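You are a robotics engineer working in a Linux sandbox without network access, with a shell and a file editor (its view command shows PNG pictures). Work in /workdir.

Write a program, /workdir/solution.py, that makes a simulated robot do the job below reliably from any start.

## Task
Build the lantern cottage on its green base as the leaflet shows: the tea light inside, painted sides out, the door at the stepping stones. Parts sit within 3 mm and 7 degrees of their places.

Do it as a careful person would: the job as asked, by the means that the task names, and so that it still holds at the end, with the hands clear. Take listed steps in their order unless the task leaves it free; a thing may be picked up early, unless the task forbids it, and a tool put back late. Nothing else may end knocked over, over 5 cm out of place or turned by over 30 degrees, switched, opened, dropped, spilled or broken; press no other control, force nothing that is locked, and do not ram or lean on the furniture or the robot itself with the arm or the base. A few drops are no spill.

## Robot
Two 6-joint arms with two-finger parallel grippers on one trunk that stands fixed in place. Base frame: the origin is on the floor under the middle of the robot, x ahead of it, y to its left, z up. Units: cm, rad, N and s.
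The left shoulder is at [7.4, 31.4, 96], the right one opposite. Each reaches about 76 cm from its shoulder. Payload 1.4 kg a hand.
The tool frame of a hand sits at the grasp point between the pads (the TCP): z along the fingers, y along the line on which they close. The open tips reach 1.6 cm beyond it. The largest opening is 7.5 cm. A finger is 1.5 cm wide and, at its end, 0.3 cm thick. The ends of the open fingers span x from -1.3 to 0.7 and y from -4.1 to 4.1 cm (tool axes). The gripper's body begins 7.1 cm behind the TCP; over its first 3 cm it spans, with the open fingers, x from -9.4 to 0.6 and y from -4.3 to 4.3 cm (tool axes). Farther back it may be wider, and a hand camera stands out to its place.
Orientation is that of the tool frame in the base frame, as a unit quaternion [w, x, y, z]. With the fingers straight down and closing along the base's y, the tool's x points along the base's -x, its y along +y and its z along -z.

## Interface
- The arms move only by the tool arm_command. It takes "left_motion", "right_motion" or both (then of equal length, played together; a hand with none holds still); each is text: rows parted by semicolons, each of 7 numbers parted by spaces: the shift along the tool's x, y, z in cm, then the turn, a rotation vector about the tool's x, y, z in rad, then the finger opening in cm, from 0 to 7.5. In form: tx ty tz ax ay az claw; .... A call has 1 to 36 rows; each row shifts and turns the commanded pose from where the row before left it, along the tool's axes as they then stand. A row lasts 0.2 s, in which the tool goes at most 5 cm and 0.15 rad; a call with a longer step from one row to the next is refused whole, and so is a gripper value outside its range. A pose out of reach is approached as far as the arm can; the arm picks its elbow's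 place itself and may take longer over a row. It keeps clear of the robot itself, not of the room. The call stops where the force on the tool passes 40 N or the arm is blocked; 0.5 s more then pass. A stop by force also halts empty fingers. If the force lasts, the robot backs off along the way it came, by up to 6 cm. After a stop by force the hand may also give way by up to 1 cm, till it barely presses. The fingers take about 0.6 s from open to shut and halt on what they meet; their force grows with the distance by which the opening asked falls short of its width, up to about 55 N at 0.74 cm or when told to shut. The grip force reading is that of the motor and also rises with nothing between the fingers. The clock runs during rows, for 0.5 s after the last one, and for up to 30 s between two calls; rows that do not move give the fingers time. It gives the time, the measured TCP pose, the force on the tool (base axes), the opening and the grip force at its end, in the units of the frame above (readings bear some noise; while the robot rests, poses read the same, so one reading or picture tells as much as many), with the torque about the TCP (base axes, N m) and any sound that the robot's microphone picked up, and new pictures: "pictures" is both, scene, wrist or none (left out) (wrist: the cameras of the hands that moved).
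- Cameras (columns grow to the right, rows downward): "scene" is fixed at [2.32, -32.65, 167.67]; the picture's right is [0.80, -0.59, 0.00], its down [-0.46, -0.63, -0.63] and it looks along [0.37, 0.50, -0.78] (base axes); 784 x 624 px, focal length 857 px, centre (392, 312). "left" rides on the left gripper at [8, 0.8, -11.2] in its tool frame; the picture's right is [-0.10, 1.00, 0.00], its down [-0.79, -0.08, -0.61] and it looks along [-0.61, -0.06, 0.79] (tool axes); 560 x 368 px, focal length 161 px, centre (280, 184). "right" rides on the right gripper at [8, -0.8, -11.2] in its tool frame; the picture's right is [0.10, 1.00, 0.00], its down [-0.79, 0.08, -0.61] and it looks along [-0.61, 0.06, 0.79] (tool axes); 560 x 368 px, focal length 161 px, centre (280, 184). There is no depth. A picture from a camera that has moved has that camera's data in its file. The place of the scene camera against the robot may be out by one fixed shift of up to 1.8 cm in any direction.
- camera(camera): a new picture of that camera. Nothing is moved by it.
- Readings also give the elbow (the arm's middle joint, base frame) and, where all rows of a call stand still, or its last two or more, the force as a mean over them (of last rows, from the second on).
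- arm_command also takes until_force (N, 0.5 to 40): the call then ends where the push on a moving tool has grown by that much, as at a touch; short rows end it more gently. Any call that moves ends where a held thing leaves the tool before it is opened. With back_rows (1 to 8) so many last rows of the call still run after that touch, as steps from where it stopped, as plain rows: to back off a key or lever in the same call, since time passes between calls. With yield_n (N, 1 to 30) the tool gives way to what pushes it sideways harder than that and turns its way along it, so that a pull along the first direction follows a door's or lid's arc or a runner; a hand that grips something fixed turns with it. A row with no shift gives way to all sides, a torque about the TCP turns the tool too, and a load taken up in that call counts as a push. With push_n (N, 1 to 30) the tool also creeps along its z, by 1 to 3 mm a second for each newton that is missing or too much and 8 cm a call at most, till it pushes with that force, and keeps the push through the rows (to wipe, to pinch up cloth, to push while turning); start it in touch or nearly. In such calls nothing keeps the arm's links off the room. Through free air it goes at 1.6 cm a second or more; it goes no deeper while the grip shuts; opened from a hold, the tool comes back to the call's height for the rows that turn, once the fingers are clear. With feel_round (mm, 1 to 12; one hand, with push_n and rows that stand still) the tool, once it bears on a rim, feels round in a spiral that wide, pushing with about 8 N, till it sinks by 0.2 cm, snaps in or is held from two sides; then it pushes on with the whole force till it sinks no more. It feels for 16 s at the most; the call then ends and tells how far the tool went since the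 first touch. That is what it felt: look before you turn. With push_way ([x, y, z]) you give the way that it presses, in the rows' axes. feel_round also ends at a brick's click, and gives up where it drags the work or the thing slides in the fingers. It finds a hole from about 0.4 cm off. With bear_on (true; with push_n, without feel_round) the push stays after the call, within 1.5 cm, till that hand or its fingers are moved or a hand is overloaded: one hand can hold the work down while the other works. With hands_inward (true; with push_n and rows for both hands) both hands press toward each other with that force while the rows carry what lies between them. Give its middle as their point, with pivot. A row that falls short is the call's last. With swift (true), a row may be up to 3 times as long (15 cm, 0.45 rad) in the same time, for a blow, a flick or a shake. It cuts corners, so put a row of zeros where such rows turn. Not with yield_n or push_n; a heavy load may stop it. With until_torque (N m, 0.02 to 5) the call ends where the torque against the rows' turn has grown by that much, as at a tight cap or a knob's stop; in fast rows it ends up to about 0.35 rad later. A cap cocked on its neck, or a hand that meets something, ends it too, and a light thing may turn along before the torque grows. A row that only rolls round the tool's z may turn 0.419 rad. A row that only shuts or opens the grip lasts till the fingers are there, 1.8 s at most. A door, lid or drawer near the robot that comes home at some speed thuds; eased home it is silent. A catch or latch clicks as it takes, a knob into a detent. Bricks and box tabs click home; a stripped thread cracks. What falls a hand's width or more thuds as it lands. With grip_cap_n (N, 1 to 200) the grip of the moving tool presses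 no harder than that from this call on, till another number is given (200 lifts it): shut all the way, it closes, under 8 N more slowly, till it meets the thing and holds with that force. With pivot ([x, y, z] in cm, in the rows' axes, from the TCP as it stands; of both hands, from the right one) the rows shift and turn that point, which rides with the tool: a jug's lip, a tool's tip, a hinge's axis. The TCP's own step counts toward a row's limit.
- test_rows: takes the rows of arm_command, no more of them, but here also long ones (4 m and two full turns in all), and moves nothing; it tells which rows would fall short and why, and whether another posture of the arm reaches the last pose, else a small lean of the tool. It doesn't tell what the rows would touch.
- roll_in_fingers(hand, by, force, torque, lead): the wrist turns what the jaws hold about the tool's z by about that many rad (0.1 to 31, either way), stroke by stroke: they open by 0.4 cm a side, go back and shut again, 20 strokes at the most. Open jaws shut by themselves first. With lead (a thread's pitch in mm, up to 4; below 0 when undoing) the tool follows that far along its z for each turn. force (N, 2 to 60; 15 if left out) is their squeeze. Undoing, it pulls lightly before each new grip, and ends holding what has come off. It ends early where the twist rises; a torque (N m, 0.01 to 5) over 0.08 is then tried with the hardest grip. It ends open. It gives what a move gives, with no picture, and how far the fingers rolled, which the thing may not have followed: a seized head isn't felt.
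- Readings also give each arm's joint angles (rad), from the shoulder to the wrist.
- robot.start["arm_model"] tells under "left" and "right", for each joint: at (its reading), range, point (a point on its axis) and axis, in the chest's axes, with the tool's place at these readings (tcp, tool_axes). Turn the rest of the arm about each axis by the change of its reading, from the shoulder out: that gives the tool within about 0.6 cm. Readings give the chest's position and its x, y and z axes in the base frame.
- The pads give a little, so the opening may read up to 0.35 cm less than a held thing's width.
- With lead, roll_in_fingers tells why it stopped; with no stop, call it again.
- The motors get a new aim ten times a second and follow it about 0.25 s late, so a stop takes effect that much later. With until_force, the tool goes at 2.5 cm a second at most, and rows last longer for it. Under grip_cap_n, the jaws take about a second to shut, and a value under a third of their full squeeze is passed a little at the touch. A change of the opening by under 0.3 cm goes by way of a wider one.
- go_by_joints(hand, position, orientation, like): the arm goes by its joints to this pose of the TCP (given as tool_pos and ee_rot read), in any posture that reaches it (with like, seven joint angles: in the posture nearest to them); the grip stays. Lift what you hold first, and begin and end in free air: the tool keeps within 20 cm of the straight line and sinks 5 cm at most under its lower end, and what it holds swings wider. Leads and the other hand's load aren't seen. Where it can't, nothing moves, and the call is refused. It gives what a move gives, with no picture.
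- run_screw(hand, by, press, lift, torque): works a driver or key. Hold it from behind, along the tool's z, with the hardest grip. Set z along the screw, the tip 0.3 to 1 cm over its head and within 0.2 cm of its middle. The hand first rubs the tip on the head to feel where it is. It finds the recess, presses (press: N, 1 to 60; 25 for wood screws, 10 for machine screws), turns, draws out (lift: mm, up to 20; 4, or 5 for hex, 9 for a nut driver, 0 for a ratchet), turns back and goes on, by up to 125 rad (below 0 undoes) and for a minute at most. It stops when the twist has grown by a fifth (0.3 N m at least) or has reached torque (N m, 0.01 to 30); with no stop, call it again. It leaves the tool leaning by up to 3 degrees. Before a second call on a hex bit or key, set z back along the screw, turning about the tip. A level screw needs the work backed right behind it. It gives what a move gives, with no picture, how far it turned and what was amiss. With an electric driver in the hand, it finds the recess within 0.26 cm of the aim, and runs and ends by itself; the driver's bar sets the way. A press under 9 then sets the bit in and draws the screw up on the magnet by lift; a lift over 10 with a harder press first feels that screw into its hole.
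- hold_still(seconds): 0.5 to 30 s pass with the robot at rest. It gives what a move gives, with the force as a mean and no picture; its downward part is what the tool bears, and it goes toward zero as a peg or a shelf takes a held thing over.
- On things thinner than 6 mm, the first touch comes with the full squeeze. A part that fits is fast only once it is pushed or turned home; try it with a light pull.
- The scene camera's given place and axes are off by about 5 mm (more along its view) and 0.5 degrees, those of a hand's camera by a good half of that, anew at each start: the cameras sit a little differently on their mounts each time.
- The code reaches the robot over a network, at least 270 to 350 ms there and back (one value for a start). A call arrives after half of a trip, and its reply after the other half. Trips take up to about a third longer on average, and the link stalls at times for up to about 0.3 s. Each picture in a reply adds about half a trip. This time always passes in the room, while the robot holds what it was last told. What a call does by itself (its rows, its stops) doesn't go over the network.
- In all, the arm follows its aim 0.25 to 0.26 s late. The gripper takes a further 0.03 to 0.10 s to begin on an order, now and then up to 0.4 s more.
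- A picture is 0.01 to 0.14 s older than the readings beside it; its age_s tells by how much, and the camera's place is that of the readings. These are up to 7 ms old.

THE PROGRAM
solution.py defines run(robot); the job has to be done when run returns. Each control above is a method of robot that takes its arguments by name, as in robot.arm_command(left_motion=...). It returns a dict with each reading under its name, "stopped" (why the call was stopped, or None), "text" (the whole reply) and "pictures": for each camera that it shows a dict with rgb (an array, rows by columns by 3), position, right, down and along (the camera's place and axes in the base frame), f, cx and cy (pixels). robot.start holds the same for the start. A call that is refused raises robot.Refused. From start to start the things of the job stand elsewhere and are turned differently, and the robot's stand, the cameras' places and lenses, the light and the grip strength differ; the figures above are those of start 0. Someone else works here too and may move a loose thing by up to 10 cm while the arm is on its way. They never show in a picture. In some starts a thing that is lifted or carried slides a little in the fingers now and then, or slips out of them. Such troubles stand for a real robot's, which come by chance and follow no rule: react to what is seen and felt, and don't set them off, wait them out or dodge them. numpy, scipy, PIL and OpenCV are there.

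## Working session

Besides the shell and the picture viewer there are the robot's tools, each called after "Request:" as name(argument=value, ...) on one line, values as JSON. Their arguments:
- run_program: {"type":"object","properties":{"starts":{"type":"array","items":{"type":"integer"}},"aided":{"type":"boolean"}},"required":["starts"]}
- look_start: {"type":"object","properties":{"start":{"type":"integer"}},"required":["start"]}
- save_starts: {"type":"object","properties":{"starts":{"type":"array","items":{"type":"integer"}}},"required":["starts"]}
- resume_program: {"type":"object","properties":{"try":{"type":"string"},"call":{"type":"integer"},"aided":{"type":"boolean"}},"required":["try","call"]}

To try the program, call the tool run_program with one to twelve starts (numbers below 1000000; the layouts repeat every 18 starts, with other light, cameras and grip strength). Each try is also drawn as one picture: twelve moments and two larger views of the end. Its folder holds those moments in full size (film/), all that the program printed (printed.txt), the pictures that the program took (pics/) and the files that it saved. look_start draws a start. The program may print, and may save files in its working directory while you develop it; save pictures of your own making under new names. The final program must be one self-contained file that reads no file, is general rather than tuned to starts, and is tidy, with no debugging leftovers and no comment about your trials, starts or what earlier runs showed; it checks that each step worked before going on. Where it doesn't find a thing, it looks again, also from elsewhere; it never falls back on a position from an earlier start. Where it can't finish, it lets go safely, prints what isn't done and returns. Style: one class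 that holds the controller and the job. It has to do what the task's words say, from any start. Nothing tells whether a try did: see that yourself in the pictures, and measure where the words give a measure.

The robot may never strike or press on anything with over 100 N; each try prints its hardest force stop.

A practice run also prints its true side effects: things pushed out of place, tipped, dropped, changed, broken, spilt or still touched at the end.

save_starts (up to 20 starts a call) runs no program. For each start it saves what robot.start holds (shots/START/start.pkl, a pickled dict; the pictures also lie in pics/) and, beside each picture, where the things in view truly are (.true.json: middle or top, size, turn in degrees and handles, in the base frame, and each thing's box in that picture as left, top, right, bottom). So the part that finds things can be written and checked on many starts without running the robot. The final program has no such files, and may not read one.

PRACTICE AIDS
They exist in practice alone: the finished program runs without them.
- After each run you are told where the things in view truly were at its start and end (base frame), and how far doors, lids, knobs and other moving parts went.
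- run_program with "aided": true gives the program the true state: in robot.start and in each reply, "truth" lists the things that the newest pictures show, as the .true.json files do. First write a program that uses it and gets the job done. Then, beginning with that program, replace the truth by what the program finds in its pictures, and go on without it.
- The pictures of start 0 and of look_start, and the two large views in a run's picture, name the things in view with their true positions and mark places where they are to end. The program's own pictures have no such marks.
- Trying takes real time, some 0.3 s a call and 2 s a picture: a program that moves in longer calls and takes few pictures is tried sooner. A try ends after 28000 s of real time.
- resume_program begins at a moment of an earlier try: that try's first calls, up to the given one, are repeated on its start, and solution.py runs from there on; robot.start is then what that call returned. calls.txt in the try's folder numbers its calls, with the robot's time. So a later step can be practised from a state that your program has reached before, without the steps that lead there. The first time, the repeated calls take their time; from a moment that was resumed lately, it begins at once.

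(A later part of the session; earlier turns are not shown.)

```bash
cd /workdir && cat src/a_core.py
```

```text
"""Builds the lantern cottage with two soft arms.

Every thing of the kit has a small solid model. The models are fitted to the edges in the
cameras' pictures, which tells both where the things are and how far each hand truly lies from
its reading. A part is led to its seat with one corner first, pressed against the sides that guide
it, righted, and looked at again before the next one is fetched.

Units are cm and rad; a pose is a 4 x 4 matrix, and most functions also take stacks of them.
"""
from itertools import permutations, product
from types import SimpleNamespace as Record

import cv2
import numpy as np
from scipy.linalg import block_diag
from scipy.sparse.csgraph import dijkstra
from scipy.spatial.transform import Rotation

DEG = np.pi / 180
TABLE = 74.0  # the height of its top
SIDE = {"left": 1, "right": -1}
OTHER = {"left": "right", "right": "left"}
OPEN = 7.5
UP = np.array([0.0, 0.0, 1.0])


# ---------------------------------------------------------------- poses

def shift(x=0.0, y=0.0, z=0.0):
    place = np.stack(np.broadcast_arrays(x, y, z), -1)
    pose = np.tile(np.eye(4), place.shape[:-1] + (1, 1))
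    pose[..., :3, 3] = place
    return pose


def turn(axis, angle):
    i, j = {"x": (1, 2), "y": (2, 0), "z": (0, 1)}[axis]
    pose = np.tile(np.eye(4), np.shape(angle) + (1, 1))
    pose[..., i, i] = pose[..., j, j] = np.cos(angle)
    pose[..., j, i] = np.sin(angle)
    pose[..., i, j] = -np.sin(angle)
    return pose


def inverse(pose):
    back = pose.copy()
    back[..., :3, :3] = np.swapaxes(pose[..., :3, :3], -1, -2)
    back[..., :3, 3:] = -back[..., :3, :3] @ pose[..., :3, 3:]
    return back


def carry(pose, points):
    """Points given in a pose's axes, in the axes that the pose is given in."""
    return points @ np.swapaxes(pose[..., :3, :3], -1, -2) + pose[..., None, :3, 3]


def step(six):
    """The pose of a shift followed by a rotation vector."""
    pose = shift(six[..., 0], six[..., 1], six[..., 2])
    pose[..., :3, :3] = Rotation.from_rotvec(six[..., 3:]).as_matrix()
    return pose


def between(first, second):
    """The step from one pose to another, in the first one's axes."""
    pose = inverse(first) @ second
    return np.concatenate([pose[..., :3, 3], Rotation.from_matrix(pose[..., :3, :3]).as_rotvec()], -1)


def nudge(pose, six):
    """The pose shifted and turned on the spot, in the base's axes."""
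    moved = step(six) @ pose
    moved[..., :3, 3] = pose[..., :3, 3] + six[..., :3]
    return moved


def offset(first, second):
    """The nudge that takes one pose to another."""
    spin = Rotation.from_matrix(second[..., :3, :3] @ np.swapaxes(first[..., :3, :3], -1, -2))
    return np.concatenate([second[..., :3, 3] - first[..., :3, 3], spin.as_rotvec()], -1)


def about(point, pose):
    """The pose's turn made about a point in place of the origin."""
    return shift(*point) @ pose @ inverse(shift(*point))


def spread(*six):
    """A covariance from three deviations in cm and three in degrees."""
    return np.diag(np.square(np.r_[six[:3], np.multiply(six[3:], DEG)]))


def size(vectors):
    return np.linalg.norm(vectors, axis=-1)


# ---------------------------------------------------------------- the arm

DOWN = np.diag([-1.0, 1.0, -1.0, 1.0])
UPPER_ARM, FOREARM, ELBOW_KINK = 26.4, np.hypot(24.5, 6.0), np.arctan2(6.0, 24.5)
JOINT_LOW = np.array([-1.6, -1.2, 0.24, -1.536, -1.536, -2.059])
JOINT_HIGH = np.array([1.6, 1.9, 2.7, 1.536, 1.536, 2.059])
JOINT_FRICTION = np.array([0.17, 0.35, 0.3, 0.3, 0.25, 0.22]) * DEG  # how far a joint trails its command


def pointing(x, y, z, yaw=0.0, tilt=0.0):
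    """A tool pose with the fingers down, tilted away from the hand's camera."""
    return shift(x, y, z) @ turn("z", yaw) @ turn("y", -tilt) @ DOWN


def links(hand, joints):
    """The frames of the elbow, the wrist's two bends and the tool."""
    q = np.moveaxis(joints, -1, 0)
    elbow = shift(6, 30 * SIDE[hand], 96) @ turn("z", q[0]) @ shift(2) @ turn("y", q[1]) @ shift(z=UPPER_ARM)
    pitch = elbow @ turn("y", q[2] - np.pi / 2) @ shift(24.5, 0, 6) @ turn("y", q[3] - np.pi / 2)
    swing = pitch @ shift(z=-7.4) @ turn("x", q[4])
    return elbow, pitch, swing, swing @ turn("z", q[5]) @ shift(-4.4, 0, -16.63) @ DOWN


def solve(hand, pose):
    """The joints for a tool pose, and about how many cm it lies inside the arm's limits."""
    x, y, z, place = (pose[..., :3, i] for i in range(4))
    wrist = place - 4.4 * x - 16.63 * z - (6, 30 * SIDE[hand], 96)
    heading = np.arctan2(wrist[..., 1], wrist[..., 0])
    c, s = np.cos(heading), np.sin(heading)
    swing = np.arcsin(np.clip(c * z[..., 1] - s * z[..., 0], -1, 1))
    pitch = np.arctan2(-z[..., 2], c * z[..., 0] + s * z[..., 1])
    out = size(wrist[..., :2]) - 2 - 7.4 * np.cos(pitch)
    up = wrist[..., 2] + 7.4 * np.sin(pitch)
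    span = np.hypot(out, up)
    bend = np.arccos(np.clip((span**2 - UPPER_ARM**2 - FOREARM**2) / (2 * UPPER_ARM * FOREARM), -1, 1))
    lift = np.arctan2(out, up) - np.arctan2(FOREARM * np.sin(bend), UPPER_ARM + FOREARM * np.cos(bend))
    ahead = np.stack([c * np.sin(pitch), s * np.sin(pitch), np.cos(pitch)], -1)
    roll = np.arctan2(-(ahead * y).sum(-1), -(ahead * x).sum(-1))
    elbow = bend + ELBOW_KINK
    joints = np.stack([heading, lift, elbow, pitch - lift - elbow + np.pi / 2, swing, roll], -1)
    free = np.minimum(joints - JOINT_LOW, JOINT_HIGH - joints).min(-1)
    return joints, np.minimum(UPPER_ARM + FOREARM - span, 25 * free)


def read_pose(reply, hand):
    w, *xyz = reply[hand + "_ee_rot"]
    pose = shift(*reply[hand + "_tool_pos"])
    pose[:3, :3] = Rotation.from_quat([*xyz, w]).as_matrix()
    return pose


def camera_pose(picture):
    u, _, v = np.linalg.svd(np.c_[picture["right"], picture["down"], picture["along"]])
    pose = shift(*picture["position"])
    pose[:3, :3] = u @ v
    return pose


# ---------------------------------------------------------------- solid models

COLOURS = {
    "table": (100, 88, 128), "green": (92, 138, 94), "groove": (45, 75, 48), "bush": (42, 100, 70),
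    "white": (185, 183, 182), "roof": (140, 68, 62), "ridge": (110, 55, 52), "pink": (160, 95, 118),
    "yellow": (150, 118, 45), "blue": (75, 105, 140), "wood": (125, 90, 55), "slot": (45, 32, 22),
    "grey": (120, 120, 140), "hole": (35, 33, 42), "flame": (190, 125, 45), "door": (115, 38, 30),
    "sill": (75, 42, 28), "dark": (38, 38, 40), "paper": (160, 155, 150), "any": (110, 110, 110),
}
PAINT = {name: i for i, name in enumerate(COLOURS)}
HULL_WAYS = np.array([way for way in product((-1.0, 0.0, 1.0), repeat=3) if 0 < np.abs(way).sum() < 3])
HULL_WAYS /= size(HULL_WAYS)[:, None]


def loft(rings, paint, caps=None, cuts=(), drawn=True):
    """A convex solid through rings of points, less the solids in cuts."""
    rings = np.array(rings, float)
    count, n = rings.shape[:2]
    points = rings.reshape(-1, 3)
    middle = points.mean(0)
    faces = [[i * n + j, i * n + (j + 1) % n, (i + 1) * n + (j + 1) % n, (i + 1) * n + j]
             for i in range(count - 1) for j in range(n)]
    paints = [paint] * len(faces) + list(caps or (paint, paint))
    faces += [list(range(n)), list(range((count - 1) * n, count * n))]
    normals, meeting = [], {}
    for index, face in enumerate(faces):
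        corners = points[face]
        normal = np.cross(corners, np.roll(corners, -1, 0)).sum(0)
        normals.append(normal / size(normal) * np.sign(normal @ (corners.mean(0) - middle)))
        for ends in zip(face, face[1:] + face[:1]):
            meeting.setdefault(tuple(sorted(ends)), []).append(index)
    normals = np.array(normals)
    return Record(points=points, normals=normals, cuts=list(cuts), drawn=drawn,
                  levels=np.array([(points[face] @ normal).max() for face, normal in zip(faces, normals)]),
                  paints=np.array([PAINT[name] for name in paints]),
                  edges=points[np.array(list(meeting))], flanks=normals[np.array(list(meeting.values()))],
                  middle=middle, radius=size(points - middle).max())


def upright(outline, low, high, paint, **more):
    """A prism on an outline in x and y."""
    return loft([[(x, y, z) for x, y in outline] for z in (low, high)], paint, **more)


def facing(outline, front, back, paint, **more):
    """A prism on an outline in x and z."""
    return loft([[(x, y, z) for x, z in outline] for y in (front, back)], paint, **more)


def box(width, height, x=0.0, y=0.0):
    return [(x + i * width / 2, y + j * height / 2) for i, j in ((-1, -1), (1, -1), (1, 1), (-1, 1))]


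def ring(radius, x=0.0, y=0.0, n=24):
    return [(x + radius * np.cos(a), y + radius * np.sin(a)) for a in np.arange(n) * 2 * np.pi / n]


def rounded(width, height, radius, x=0.0, y=0.0, n=5):
    return [(cx + radius * np.cos(a), cy + radius * np.sin(a))
            for k, (cx, cy) in enumerate(box(width - 2 * radius, height - 2 * radius, x, y))
            for a in (k + 2 + np.linspace(0, 1, n)) * np.pi / 2]


def egg(radius, half_height, x, y, z, paint, n):
    return loft([[(u, v, z - half_height * np.cos(a)) for u, v in ring(radius * np.sin(a), x, y, n)]
                 for a in np.linspace(0.25, np.pi - 0.25, 7)], paint)


def model(*solids):
    """A thing's shape: its solids, their edges, and the hulls and points by which gaps are measured."""
    drawn = [part for solid in solids if solid.drawn for part in [solid] + solid.cuts]
    flanks = np.concatenate([part.flanks for part in drawn])
    points = np.concatenate([solid.points for solid in solids])
    middle = (points.min(0) + points.max(0)) / 2
    rims = np.concatenate([solid.edges for solid in solids if solid.radius > 1.7] + [solids[0].edges])
    outline = (rims[:, :1] + np.linspace(0, 1, 9)[:, None] * (rims[:, 1:] - rims[:, :1])).reshape(-1, 3)
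    outline = np.concatenate([points, outline])
    return Record(solids=solids, edges=np.concatenate([part.edges for part in drawn]), flanks=flanks,
                  smooth=(flanks[:, 0] * flanks[:, 1]).sum(1) > 0.8, points=points,
                  middle=middle, radius=size(points - middle).max(),
                  hulls=np.array([(solid.points @ HULL_WAYS.T).max(0) for solid in solids]),
                  outline=outline[np.unique(np.round(outline / 1.1), axis=0, return_index=True)[1]])


# The base's origin is under the middle of the house, with the stepping stones toward its -y.
LAWN, FLOOR = 1.95, 1.17  # the heights of its top and of the bottom of its grooves
GABLE_OUTLINE = [(-4.4, 0), (4.4, 0), (4.4, 6.17), (0, 10.57), (-4.4, 6.17)]


def panel(outline, paint, windows, marks):
    """A wall or gable; its origin is the middle of its foot, with the painted side toward its -y."""
    cuts = [facing(window, -0.59, 0.59, "white") for window in windows]
    return model(facing(outline, -0.59, 0.59, "white", caps=(paint, "white"), cuts=cuts),
                 *[facing(mark, -0.61, -0.57, colour, drawn=colour == "door") for mark, colour in marks])


MODELS = {
    "base": model(
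        upright(rounded(17.6, 15.6, 1.97, 1.99, -1.19), 0, LAWN, "green",
                cuts=[upright(box(8.91, 10.12), FLOOR, LAWN, "groove")]),
        upright(box(6.28, 7.46), FLOOR - 0.01, LAWN, "groove", caps=("groove", "green"),
                cuts=[upright(ring(1.99), FLOOR, LAWN, "groove")]),
        egg(1.47, 1.47, 8.2, -5.99, 2.85, "bush", 16),
        *[upright(rounded(2.12, 0.98, 0.45, x, y, 3), LAWN, LAWN + 0.06, "white")
          for x, y in ((0.02, -5.88), (0.32, -7.09), (-0.18, -8.3))]),
    "wall": panel(box(7.5, 6.08, 0, 3.04), "pink", [box(1.58, 2.02, x, 3.75) for x in (-1.7, 1.7)],
                  [(box(2.2, 0.3, x, 2.49), "sill") for x in (-1.7, 1.7)]),
    "window gable": panel(GABLE_OUTLINE, "blue", [box(2.4, 2.4, 0, 3.96)], [(box(3, 0.3, 0, 2.51), "sill")]),
    "door gable": panel(GABLE_OUTLINE, "yellow", [ring(0.78, 0, 6.95, 12)],
                        [(box(2.1, 0.3, 0, 5.9), "sill"),
                         ([(-1.19, 0.9), (1.19, 0.9)] + ring(1.19, 0, 3.54, 12)[:7], "door")]),
    "stand": model(upright(rounded(11, 11, 0.49, n=4), 0, 1.52, "wood",
                           cuts=[upright(box(9.2, 1.45, 0, y), 0.7, 1.52, "slot") for y in (-3.5, 3.5)])),
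    "roof": model(
        *[facing([(s * 5.4, 0.63), (s * 5.4, 1.52), (s * 0.67, 6.22), (0, 6.22), (0, 6)], -5.8, 5.8, "roof")
          for s in (-1, 1)],
        upright(box(1.34, 11.6), 6.22, 7.79, "ridge"),
        upright(box(1.17, 1.17, 0, 3.59), 7.79, 8.89, "white"),
        *[facing([(s * 5.37, 0), (s * 5.37, 0.62), (0, 6), (0, 5.34)], end * 5.17, end * 5.8, "white")
          for s in (-1, 1) for end in (-1, 1)]),
    "chimney": model(upright(box(2.33, 2.33), 0, 2.78, "grey", cuts=[upright(box(1.32, 1.32), 0, 2.78, "hole")])),
    "tea light": model(upright(ring(1.9), 0, 1.97, "white"), egg(0.4, 0.85, 0, 0, 2.64, "flame", 10)),
    "leaflet": model(loft([[(x, y, z) for y, z in ((-9.69, 0.43), (-9.44, 0.33), (5.6, 26.36), (5.35, 26.46))]
                           for x in (-21, 21)], "paper")),
}

# A finger's cross-sections: height along the tool, back edge, inner face, outer face.
FINGER = np.array([(1.45, -0.55, 0.0, 0.3), (-0.55, -2.3, 0.04, 0.58),
                   (-2.5, -4.05, 0.16, 1.29), (-5.0, -7.0, 0.33, 2.35)])


def hand_model(opening):
    """The gripper in its tool frame; only the fingers are matched in pictures."""
    solids = [upright(box(10.1, 8.6, -4.35), -9.4, -5.9, "dark", drawn=False),
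              upright(ring(3, -4.4, 0, 8), -20, -9.4, "dark", drawn=False)]
    for s in (-1, 1):
        rings = [[(x, s * (opening / 2 + y), z) for x, y in ((0.6, inner), (0.6, outer), (back, outer), (back, inner))]
                 for z, back, inner, outer in FINGER]
        solids += [loft(rings[k:k + 2], "dark") for k in range(3)]
        solids.append(upright(box(10.1, 2.1, -4.35, s * (opening / 2 + 1.45)), -6.8, -4.9, "dark", drawn=False))
    return model(*solids)


def hand_balls(opening):
    """Balls (x, y, z, radius) that fill the gripper and its camera."""
    balls = [(x, y, -7.6, 1.9) for x in (-7.8, -5.6, -3.3, -1.1) for y in (-2.7, -0.9, 0.9, 2.7)]
    balls += [(-4.4, 0, z, 3.5) for z in (-11, -14, -17)] + [(9, 0, -12, 2.6), (5, 0, -13, 1.6), (1.5, 0, -13, 1.6)]
    for z in (1.3, 0.6, -0.3, -1.3, -2.4, -3.6, -5.0):
        back, inner, outer = (np.interp(-z, -FINGER[:, 0], FINGER[:, k]) for k in (1, 2, 3))
        radius = (outer - inner) / 2
        for x in np.linspace(back + radius, 0.6 - radius, 2 + int(-back / 1.4)):
            balls += [(x, s * (opening / 2 + inner + radius), z, radius) for s in (-1, 1)]
    balls += [(x, s * (opening / 2 + 1.45), -5.9, 1.2) for x in np.linspace(-8.3, -0.4, 5) for s in (-1, 1)]
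    return np.array(balls)


def arm_balls(hand, joints):
    """The middles and radii of balls on the wrist, its motor and the forearm."""
    elbow, pitch, _, _ = links(hand, joints)
    wrist = carry(pitch, np.array([(0, 0, 0), (0, 0, -7.4), (5.8, 0, -6.8)]))
    forearm = wrist[..., :1, :] + np.linspace(0.25, 1, 4)[:, None] * (elbow - pitch)[..., None, :3, 3]
    return np.concatenate([wrist, forearm], -2), np.r_[4.2, 4.2, 3.9, [4.5] * 4]


def distance(shape, pose, points, reach):
    """How far points are from a model at least; only those within reach are told exactly."""
    local = (points - pose[:3, 3]) @ pose[:3, :3]
    gap = size(local - shape.middle) - shape.radius
    near = gap < reach
    if shape is MODELS["leaflet"]:
        sheet = shape.solids[0]
        gap[near] = (local[near] @ sheet.normals.T - sheet.levels).max(-1)
    else:
        gap[near] = ((local[near] @ HULL_WAYS.T)[:, None] - shape.hulls).max(-1).min(-1)
    return gap
```

```bash
cd /workdir && cat src/b_vision.py
```

```text
# ---------------------------------------------------------------- frames and views

def frame(name, pose, parent=None, shape=None, **more):
    """Something with an uncertain pose, which may ride on a parent and may have a solid model."""
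    return Record(name=name, pose=pose, prior=pose, cov=None, parent=parent, shape=shape, lost=False, **more)


def expect(item, pose, cov):
    """Sets where a frame is thought to be, and how surely, in its parent's axes."""
    axes = np.kron(np.eye(2), pose[:3, :3])
    item.pose = item.prior = pose
    item.cov = axes.T @ cov @ axes


def lineage(item):
    """A frame and all that it rides on."""
    return [item] + (lineage(item.parent) if item.parent else [])


def where(item):
    """A frame's pose in the robot's base frame."""
    return where(item.parent) @ item.pose if item.parent else item.pose


def rides_on(item, carrier):
    return any(link is carrier for link in lineage(item))


def missing(item):
    return any(link.lost for link in lineage(item))


def view_of(picture, camera, **more):
    return Record(camera=camera, image=picture["rgb"].astype(np.float32), likeness=None, focal=picture["f"],
                  centre=np.array([picture["cx"], picture["cy"]]) - 0.5,
                  limits=np.array(picture["rgb"].shape[1::-1]), **more)


def altered(record, **changes):
    """A copy of a record with some changes."""
    return Record(**{**vars(record), **changes})


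def project(view, points):
    return points[..., :2] / np.maximum(points[..., 2:], 1e-3) * view.focal + view.centre


def shows(view, item):
    """Whether the middle of a thing lies within the picture."""
    pixel = project(view, carry(inverse(where(view.camera)) @ where(item), item.shape.middle[None]))
    return ((0 < pixel) & (pixel < view.limits)).all()


def rays(view, pixels):
    ways = np.c_[(pixels - view.centre) / view.focal, np.ones(len(pixels))]
    return ways / size(ways)[:, None]


def sample(image, pixels):
    """The image's colours at places between its pixels."""
    grid = pixels.astype(np.float32).reshape(len(pixels), -1, 2)
    found = cv2.remap(image, grid[..., 0], grid[..., 1], cv2.INTER_LINEAR, borderMode=cv2.BORDER_REPLICATE)
    return found.reshape(pixels.shape[:-1] + image.shape[2:])


def toward(origin, ways, middle, radius):
    """Which rays pass through a ball."""
    gap = middle - origin
    outside = gap @ gap - radius**2
    return np.nonzero(ways @ gap > np.sqrt(outside))[0] if outside > 0 else np.arange(len(ways))


def passage(solid, origin, ways, grow=0.0):
    """Where rays enter and leave a convex solid, and by which faces."""
    slope = ways @ solid.normals.T
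    slope[np.abs(slope) < 1e-9] = 1e-9
    depth = (solid.levels + grow - solid.normals @ origin) / slope
    enter, leave = np.where(slope < 0, depth, -1e9), np.where(slope > 0, depth, 1e9)
    return enter.max(1), leave.min(1), enter.argmax(1), leave.argmin(1)


def on_table(view, pixels):
    """Where the rays through these pixels meet the table's plane."""
    camera = where(view.camera)
    ways = rays(view, pixels) @ camera[:3, :3].T
    return camera[:2, 3] + ways[:, :2] * (TABLE - camera[2, 3]) / np.minimum(ways[:, 2:], -0.01)


def inside(outline, points):
    """How far points lie inside a convex outline that runs anticlockwise."""
    run = np.roll(outline, -1, 0) - outline
    normals = run[:, ::-1] * (-1, 1) / size(run)[:, None]
    return (points @ normals.T - (outline * normals).sum(1)).min(-1)


def cast(view, pixels):
    """What the models show at these pixels: depth, normal, paint and the body's number."""
    camera = where(view.camera)
    ways = rays(view, pixels)
    fall = -ways @ camera[2, :3]
    depth = np.where(fall > 0.05, (camera[2, 3] - TABLE) / np.maximum(fall, 0.05), 1e4)
    normal = np.tile([0.0, 0.0, 1.0], (len(ways), 1))
    paint = np.where(inside(view.table, on_table(view, pixels)) > 0, PAINT["table"], PAINT["any"])
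    owner = np.full(len(ways), -1)
    for number, body in enumerate(view.bodies):
        pose = where(body)
        local = inverse(pose) @ camera
        origin, local_ways = local[:3, 3], ways @ local[:3, :3].T
        near = toward(origin, local_ways, body.shape.middle, body.shape.radius)
        for solid in body.shape.solids if len(near) else ():
            hit = near[toward(origin, local_ways[near], solid.middle, solid.radius)]
            if not len(hit):
                continue
            enter, leave, face, _ = passage(solid, origin, local_ways[hit])
            normals, paints = solid.normals[face], solid.paints[face]
            for cut in solid.cuts:
                start, end, _, inner = passage(cut, origin, local_ways[hit], 1e-3)
                hollow = (start <= enter) & (enter < end)
                enter = np.where(hollow, end, enter)
                normals[hollow], paints[hollow] = -cut.normals[inner[hollow]], cut.paints[inner[hollow]]
            first = (0 < enter) & (enter < leave) & (enter < depth[hit])
            hit = hit[first]
            depth[hit], paint[hit], owner[hit] = enter[first], paints[first], number
            normal[hit] = normals[first] @ pose[:3, :3].T
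    return depth, normal, paint, owner


def keep(marks, which):
    return Record(**{name: values[which] for name, values in vars(marks).items()})


def edge_marks(view, names, gap):
    """Points on the visible edges of the named bodies, with the paints on their two sides."""
    to_camera = inverse(where(view.camera))
    rows = []
    for number, body in enumerate(view.bodies):
        if body.name not in names:
            continue
        shape, pose = body.shape, to_camera @ where(body)
        front = np.einsum("ekj,ej->ek", shape.flanks, inverse(pose)[:3, 3] - shape.edges[:, 0]) > 0
        ends = carry(pose, shape.edges)
        run = np.diff(project(view, ends), axis=1)[:, 0]
        length = size(run)
        shown = (~shape.smooth | (front[:, 0] != front[:, 1])) & (ends[..., 2].min(1) > 1) & (length > 0.7)
        count = np.where(shown, np.clip(np.round(length / gap), 1, 60), 0).astype(int)
        edge = np.repeat(np.arange(len(count)), count)
        part = (np.arange(len(edge)) - np.repeat(np.cumsum(count) - count, count) + 0.5) / count[edge]
        point = shape.edges[edge, 0] + part[:, None] * (shape.edges[edge, 1] - shape.edges[edge, 0])
        seen = carry(pose, point)
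        rows.append({"body": np.full(len(edge), number), "edge": edge + 1000 * number, "point": point,
                     "pixel": project(view, seen), "depth": size(seen),
                     "across": run[edge, ::-1] * (-1, 1) / length[edge, None],
                     "weight": np.minimum(length[edge] / count[edge] / gap, 1)})
    if not rows:
        return None
    marks = Record(**{name: np.concatenate([row[name] for row in rows]) for name in rows[0]})
    marks = keep(marks, ((marks.pixel > 3) & (marks.pixel < view.limits - 4)).all(1))
    marks = keep(marks, cast(view, marks.pixel)[0] > marks.depth - 0.04)
    beside = marks.pixel[:, None] + np.array([-2, -0.5, 0.5, 2])[:, None] * marks.across[:, None]
    depth, normal, paint, owner = (found.reshape((-1, 4) + found.shape[1:])
                                   for found in cast(view, beside.reshape(-1, 2)))
    change = (paint[:, 1:] != paint[:, :-1]) | ((normal[:, 1:] * normal[:, :-1]).sum(-1) < 0.8)
    own = (owner == marks.body[:, None]) & (np.abs(depth / marks.depth[:, None] - 1) < 0.005 + 6 / view.focal)
    robot = np.array([body.name.startswith(tuple(SIDE)) for body in view.bodies] + [False])
    marks.paint = paint
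    marks.weight *= np.where(change[:, 0] | change[:, 2], 0.25, 1)
    marks.sure = np.where((paint == PAINT["any"]).any(1), 0.25, 1)
    marks = keep(marks, change[:, 1] & own[:, 1:3].any(1) & (robot[marks.body] | ~robot[owner].any(1)))
    return marks if len(marks.body) else None


def tone(colour):
    """Log colour as red and blue against green, and brightness."""
    level = np.log(np.maximum(colour, 0) + 8.0)
    return np.stack([level[..., 0] - level[..., 1], level[..., 2] - level[..., 1], level.mean(-1)], -1)


TONES = tone(np.array(list(COLOURS.values()), float))


def mismatch(found, paint):
    """How unlike a paint a tone is; gloss may wash its colour out."""
    hue, wanted = found[..., :2], TONES[paint][..., :2]
    strength = np.clip((hue * wanted).sum(-1) / ((wanted**2).sum(-1) + 1e-4), 0.55, 1.35)
    miss = ((hue - strength[..., None] * wanted)**2).sum(-1) / 0.11**2
    miss = miss + ((found[..., 2] - TONES[paint][..., 2]) / 0.6)**2
    return np.where(paint == PAINT["any"], 3.0, miss)


def match_edges(view, marks, reach):
    """Gives each mark its three likeliest edges in the picture, within reach pixels."""
    places = np.arange(-reach - 2, reach + 2.01, 0.5)
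    line = marks.pixel[:, None] + places[:, None] * marks.across[:, None]
    along = marks.across[:, None, ::-1] * (1, -1)
    colour = sum(sample(view.image, line + side * along) for side in (-0.9, 0, 0.9)) / 3
    slope = size(2 * (colour[:, 5:-3] - colour[:, 3:-5]) + colour[:, 6:-2] - colour[:, 2:-6]) / 4
    before, after = tone((colour[:, :-8] + colour[:, 1:-7]) / 2), tone((colour[:, 8:] + colour[:, 7:-1]) / 2)
    paint = marks.paint[:, :, None]
    quality = slope**2 / (slope**2 + 25)
    for found, near, far in ((before, 1, 0), (after, 2, 3)):
        quality *= 0.1 + np.exp(-np.minimum(mismatch(found, paint[:, near]), mismatch(found, paint[:, far])) / 4)
    jump, wanted = after - before, TONES[paint[:, 2]] - TONES[paint[:, 1]]
    contrast = (jump**2 * (0.6, 0.6, 3)).sum(-1)
    expected = (wanted**2 * (1, 1, 0.15)).sum(-1) + 0.02
    agreement = np.clip(2.5 * (jump * wanted * (1, 1, 0.15)).sum(-1) / expected, 0.02, 1)
    quality *= contrast / (contrast + 0.06) * (agreement + (1 - agreement) * 0.02 / expected)
    quality[:, [0, -1]] = 0
    quality[:, 1:-1] *= (slope[:, 1:-1] > slope[:, :-2]) & (slope[:, 1:-1] >= slope[:, 2:])
    best = np.clip(np.argsort(-quality, 1)[:, :3], 1, slope.shape[1] - 2)
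    left, top, right = (np.take_along_axis(slope, best + k, 1) for k in (-1, 0, 1))
    vertex = (left - right) / np.minimum(4 * (left - 2 * top + right), -1e-6)
    marks.found = places[4 + best] + np.clip(vertex, -0.25, 0.25)
    marks.quality = np.take_along_axis(quality, best, 1)
    return marks


def edge_errors(view, marks, columns, blur):
    """The marks' distances from their edges, their weights, and how the frames would change them."""
    camera = where(view.camera)
    poses = np.array([where(body) for body in view.bodies])[marks.body]
    points = carry(poses, marks.point[:, None])[:, 0]
    seen = carry(inverse(camera), points)
    gaps = ((project(view, seen) - marks.pixel) * marks.across).sum(1)[:, None] - marks.found
    belief = marks.quality * np.exp(-0.5 * (gaps / blur)**2)
    total = belief.sum(1)
    marks.hit = marks.weight * total / (total + 0.04)
    pull = np.c_[marks.across, -(marks.across * seen[:, :2]).sum(1) / seen[:, 2]] * view.focal / seen[:, 2:]
    pull = pull @ camera[:3, :3].T
    slopes = np.zeros((len(points), 6 * len(columns)))
    movers = [(item, marks.body == number, 1)
              for number in np.unique(marks.body) for item in lineage(view.bodies[number])]
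    for item, rows, sign in movers + [(item, slice(None), -1) for item in lineage(view.camera)]:
        if id(item) in columns:
            pose = where(item)
            local = pull[rows] @ pose[:3, :3]
            slopes[rows, columns[id(item)]] += sign * np.c_[local, np.cross(carry(inverse(pose), points[rows]), local)]
    return (belief * gaps).sum(1) / (total + 1e-12), marks.hit, slopes


def evidence(view, marks, rows, weights):
    """The weighted products of the marks' rows, allowing for each edge to be a little off as a whole."""
    firsts = np.flatnonzero(np.diff(marks.edge, prepend=-1))
    weighted = rows * weights[:, None]
    shared = np.add.reduceat(weighted, firsts)
    doubt = 0.3**2 + (0.02 * view.focal / marks.depth[firsts])**2
    return weighted.T @ rows - shared.T / (np.add.reduceat(weights, firsts) + 1 / doubt) @ shared


# Stages of a fit: how far to search for edges, and the blurs with which they are weighed, in pixels.
FINE = ((4, (2, 1.2, 0.8)), (2.5, (0.7, 0.6)))
NEAR = ((10, (5, 3.5, 2.5)),) + FINE
WIDE = ((25, (15, 10, 7, 5)), (18, (7, 5))) + NEAR


def fit(views, free, bodies, stages):
    """Moves the free frames so that the bodies' edges lie on those in the pictures.

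    Returns for each body's name the length of edge in view, the share of it that was found, and
    the votes of its edges, in which short and long ones count nearly alike.
    """
    names = [body.name for body in bodies]
    columns = {id(item): slice(6 * i, 6 * i + 6) for i, item in enumerate(free)}
    priors = np.array([item.prior for item in free])
    stiffness = block_diag(*[np.linalg.inv(item.cov) for item in free])
    for reach, blurs in stages:
        marked = [(view, edge_marks(view, names, 2.5 if reach < 5 else 4)) for view in views]
        marked = [(view, match_edges(view, marks, reach)) for view, marks in marked if marks]
        for blur in np.repeat(blurs, 2):
            normal = stiffness.copy()
            pull = stiffness @ between(priors, np.array([item.pose for item in free])).ravel()
            for view, marks in marked:
                errors, weights, slopes = edge_errors(view, marks, columns, blur)
                terms = evidence(view, marks, np.c_[slopes, errors], weights / max(blur, 0.9)**2)
                normal += terms[:-1, :-1]
                pull += terms[:-1, -1]
            for item, change in zip(free, step(-np.linalg.solve(normal, pull).reshape(-1, 6))):
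                item.pose = item.pose @ change
    sums = {name: np.zeros(3) for name in names}
    for view, marks in marked:
        firsts = np.flatnonzero(np.diff(marks.edge, prepend=-1))
        length, hit = (np.add.reduceat(values * marks.sure, firsts) for values in (marks.weight, marks.hit))
        for number, *values in zip(marks.body[firsts], length, hit, (hit - 0.4 * length) / (length + 3)):
            sums[view.bodies[number].name] += values
    return {name: Record(length=length, share=hit / (length + 1e-9), votes=votes)
            for name, (length, hit, votes) in sums.items()}


# ---------------------------------------------------------------- searching by colour

def lattice(xs, ys):
    return np.stack(np.meshgrid(xs, ys), -1).reshape(-1, 2)


def likeness(view):
    """How well each pixel suits each paint; one on the table must also be like those around it."""
    if view.likeness is None:
        tones = tone(cv2.GaussianBlur(view.image, (0, 0), 0.6))
        view.likeness = np.dstack([np.exp(-mismatch(tones, paint) / 4) for paint in PAINT.values()]).astype(np.float32)
        table = view.likeness[..., PAINT["table"]]
        around = cv2.GaussianBlur(np.dstack([tones, np.ones_like(table)]) * (table[..., None]**3 + 1e-6), (0, 0), 12)
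        table *= np.exp(-(((tones - around[..., :3] / around[..., 3:]) / (0.09, 0.13, 0.4))**2).sum(-1))
    return view.likeness


def colour_gain(view, part, former):
    """By how many pixels the picture's colours suit a held part better than with its grip at a former pose."""
    grip, to_camera = part.parent, inverse(where(view.camera))
    poses = np.array([former, grip.pose])
    corners = project(view, carry(to_camera @ where(grip.parent) @ poses @ part.pose, part.shape.points))
    low, high = np.clip([corners.min((0, 1)), corners.max((0, 1))], 0, view.limits - 1).astype(int)
    pixels, paints = lattice(*(range(a, b + 1, 2) for a, b in zip(low, high))), []
    for pose in poses:
        grip.pose = pose
        paints.append(cast(view, pixels)[2])
    before, after = likeness(view)[pixels[:, 1], pixels[:, 0], paints]
    return 4 * (after - before)[(np.array(paints) != PAINT["any"]).all(0)].sum()


def table_top(view):
    """Points of the table's plane where the picture has the table's colour."""
    mask = (likeness(view)[..., PAINT["table"]] > 0.5) & (tone(view.image)[..., :2] > (0.02, 0.13)).all(-1)
    mask = cv2.erode(mask.astype(np.uint8), np.ones((5, 5)))
    _, labels, stats, _ = cv2.connectedComponentsWithStats(mask)
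    pixels = np.argwhere((mask > 0) & (stats[labels, cv2.CC_STAT_AREA] > 800))[::5, ::-1]
    points = on_table(view, pixels)
    return points[size(points - where(view.camera)[:2, 3]) < 75]


def scorer(view, members):
    """A function that tells how much better the picture is explained with painted points at given places.

    It also takes points around those, which the other bodies should explain.
    """
    rest = altered(view, bodies=[body for body in view.bodies if not any(body is member for member in members)])
    width, height = view.limits
    grid = lattice(np.arange(0.5, width, 2), np.arange(0.5, height, 2))
    depth, _, paint, _ = cast(rest, grid)
    depth[inside(view.table, on_table(view, grid)) < 0] = -np.inf
    depth, paint = (found.reshape(height // 2, -1).repeat(2, 0).repeat(2, 1) for found in (depth, paint))
    likes = likeness(view)
    plain = np.maximum(np.take_along_axis(likes, paint[..., None], -1), likes[..., [PAINT["table"]]])
    gains = np.concatenate([likes - plain, plain - 1], -1)
    to_camera = inverse(where(view.camera))

    def gain(points, paints):
        seen = carry(to_camera, points)
        pixels = project(view, seen) + 0.5
        within = np.clip(pixels, 0, view.limits - 1)
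        u, v = np.moveaxis(within.astype(int), -1, 0)
        return gains[v, u, paints] * ((pixels == within).all(-1) & (size(seen) < depth[v, u] + 1))

    def score(moves, points, paints, around):
        unexplained = -gain(moves[:, None] + around, -1).sum(-1) / max(len(around), 1)
        return gain(moves[:, None] + points, paints).sum(-1) * (1 - unexplained)
    return score


def silhouette(view, members, middle, radius):
    """Points on the members as the camera sees them, their paints, and points just around them."""
    pose = shift(*where(view.camera)[:3, 3])
    reach = size(middle - pose[:3, 3])
    pose[:3, :3] = Rotation.align_vectors(middle - pose[:3, 3], (0, 0, 1))[0].as_matrix()
    lens = altered(view, camera=frame("lens", pose), bodies=members, focal=14 * reach / radius, centre=15.5)
    pixels = lattice(range(32), range(32))
    depth, _, paint, owner = cast(lens, pixels)
    own = owner >= 0
    near = cv2.dilate(own.astype(np.uint8).reshape(32, 32), np.ones((5, 5))).ravel() > 0
    points = carry(pose, rays(lens, pixels) * np.where(own, depth, np.minimum(depth, reach))[:, None])
    return points[own], paint[own], points[(near | ~own.any()) & ~own]


def search(views, item, attitudes, places):
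    """The likeliest poses of a thing with its riders, among rows of attitudes and places on the table."""
    members = [body for body in views[0].bodies if rides_on(body, item)]
    scores = [scorer(view, members) for view in views]
    item.pose = np.eye(4)
    cloud = np.concatenate([carry(where(member), member.shape.outline) for member in members])
    middle = (cloud.min(0) + cloud.max(0)) / 2
    radius = size(cloud - middle).max()
    attitudes = attitudes.copy()
    attitudes[..., :2, 3] -= carry(attitudes, middle[None])[..., 0, :2]
    spots, promise = np.pad(places, ((0, 0), (0, 1))), np.zeros(len(places))
    around = np.array([(x, y, TABLE) for x, y in ring(1.2 * radius + 1)])
    for member, score in product(members, scores):
        shape = member.shape
        core = carry(attitudes.reshape(-1, 4, 4) @ where(member), 0.75 * shape.outline + 0.25 * shape.middle)
        core = np.random.default_rng(0).choice(core.reshape(-1, 3), 32)
        promise += np.maximum(score(spots, core, shape.solids[0].paints[-2], around),
                              0.6 * score(spots, core, PAINT["white"], around))
    moves = np.pad(lattice(range(-4, 5), range(-4, 5)), ((0, 0), (0, 1))) * max(radius / 11, 0.3)
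    large, found = radius > 4, []
    for _ in range(3 if large else 12):
        spot = spots[promise.argmax()]
        promise[size(spots - spot) < 0.5 * radius + 1.5] = -np.inf
        for row in attitudes:
            totals = []
            for attitude in row:
                item.pose = shift(*spot) @ attitude
                centre = carry(item.pose, middle[None])[0]
                totals.append(sum(score(moves, *silhouette(view, members, centre, radius))
                                  for view, score in zip(views, scores)))
            best = np.max(totals, 1)
            neighbours = np.maximum(np.roll(best, 1), np.roll(best, -1))
            peaks = [i for i in np.argsort(-best) if not large or best[i] >= neighbours[i]]
            found += [(best[i], shift(*(spot + moves[totals[i].argmax()])) @ row[i]) for i in peaks[:3]]
    return [pose for _, pose in sorted(found, key=lambda entry: -entry[0])[:5 if large else 9]]
```

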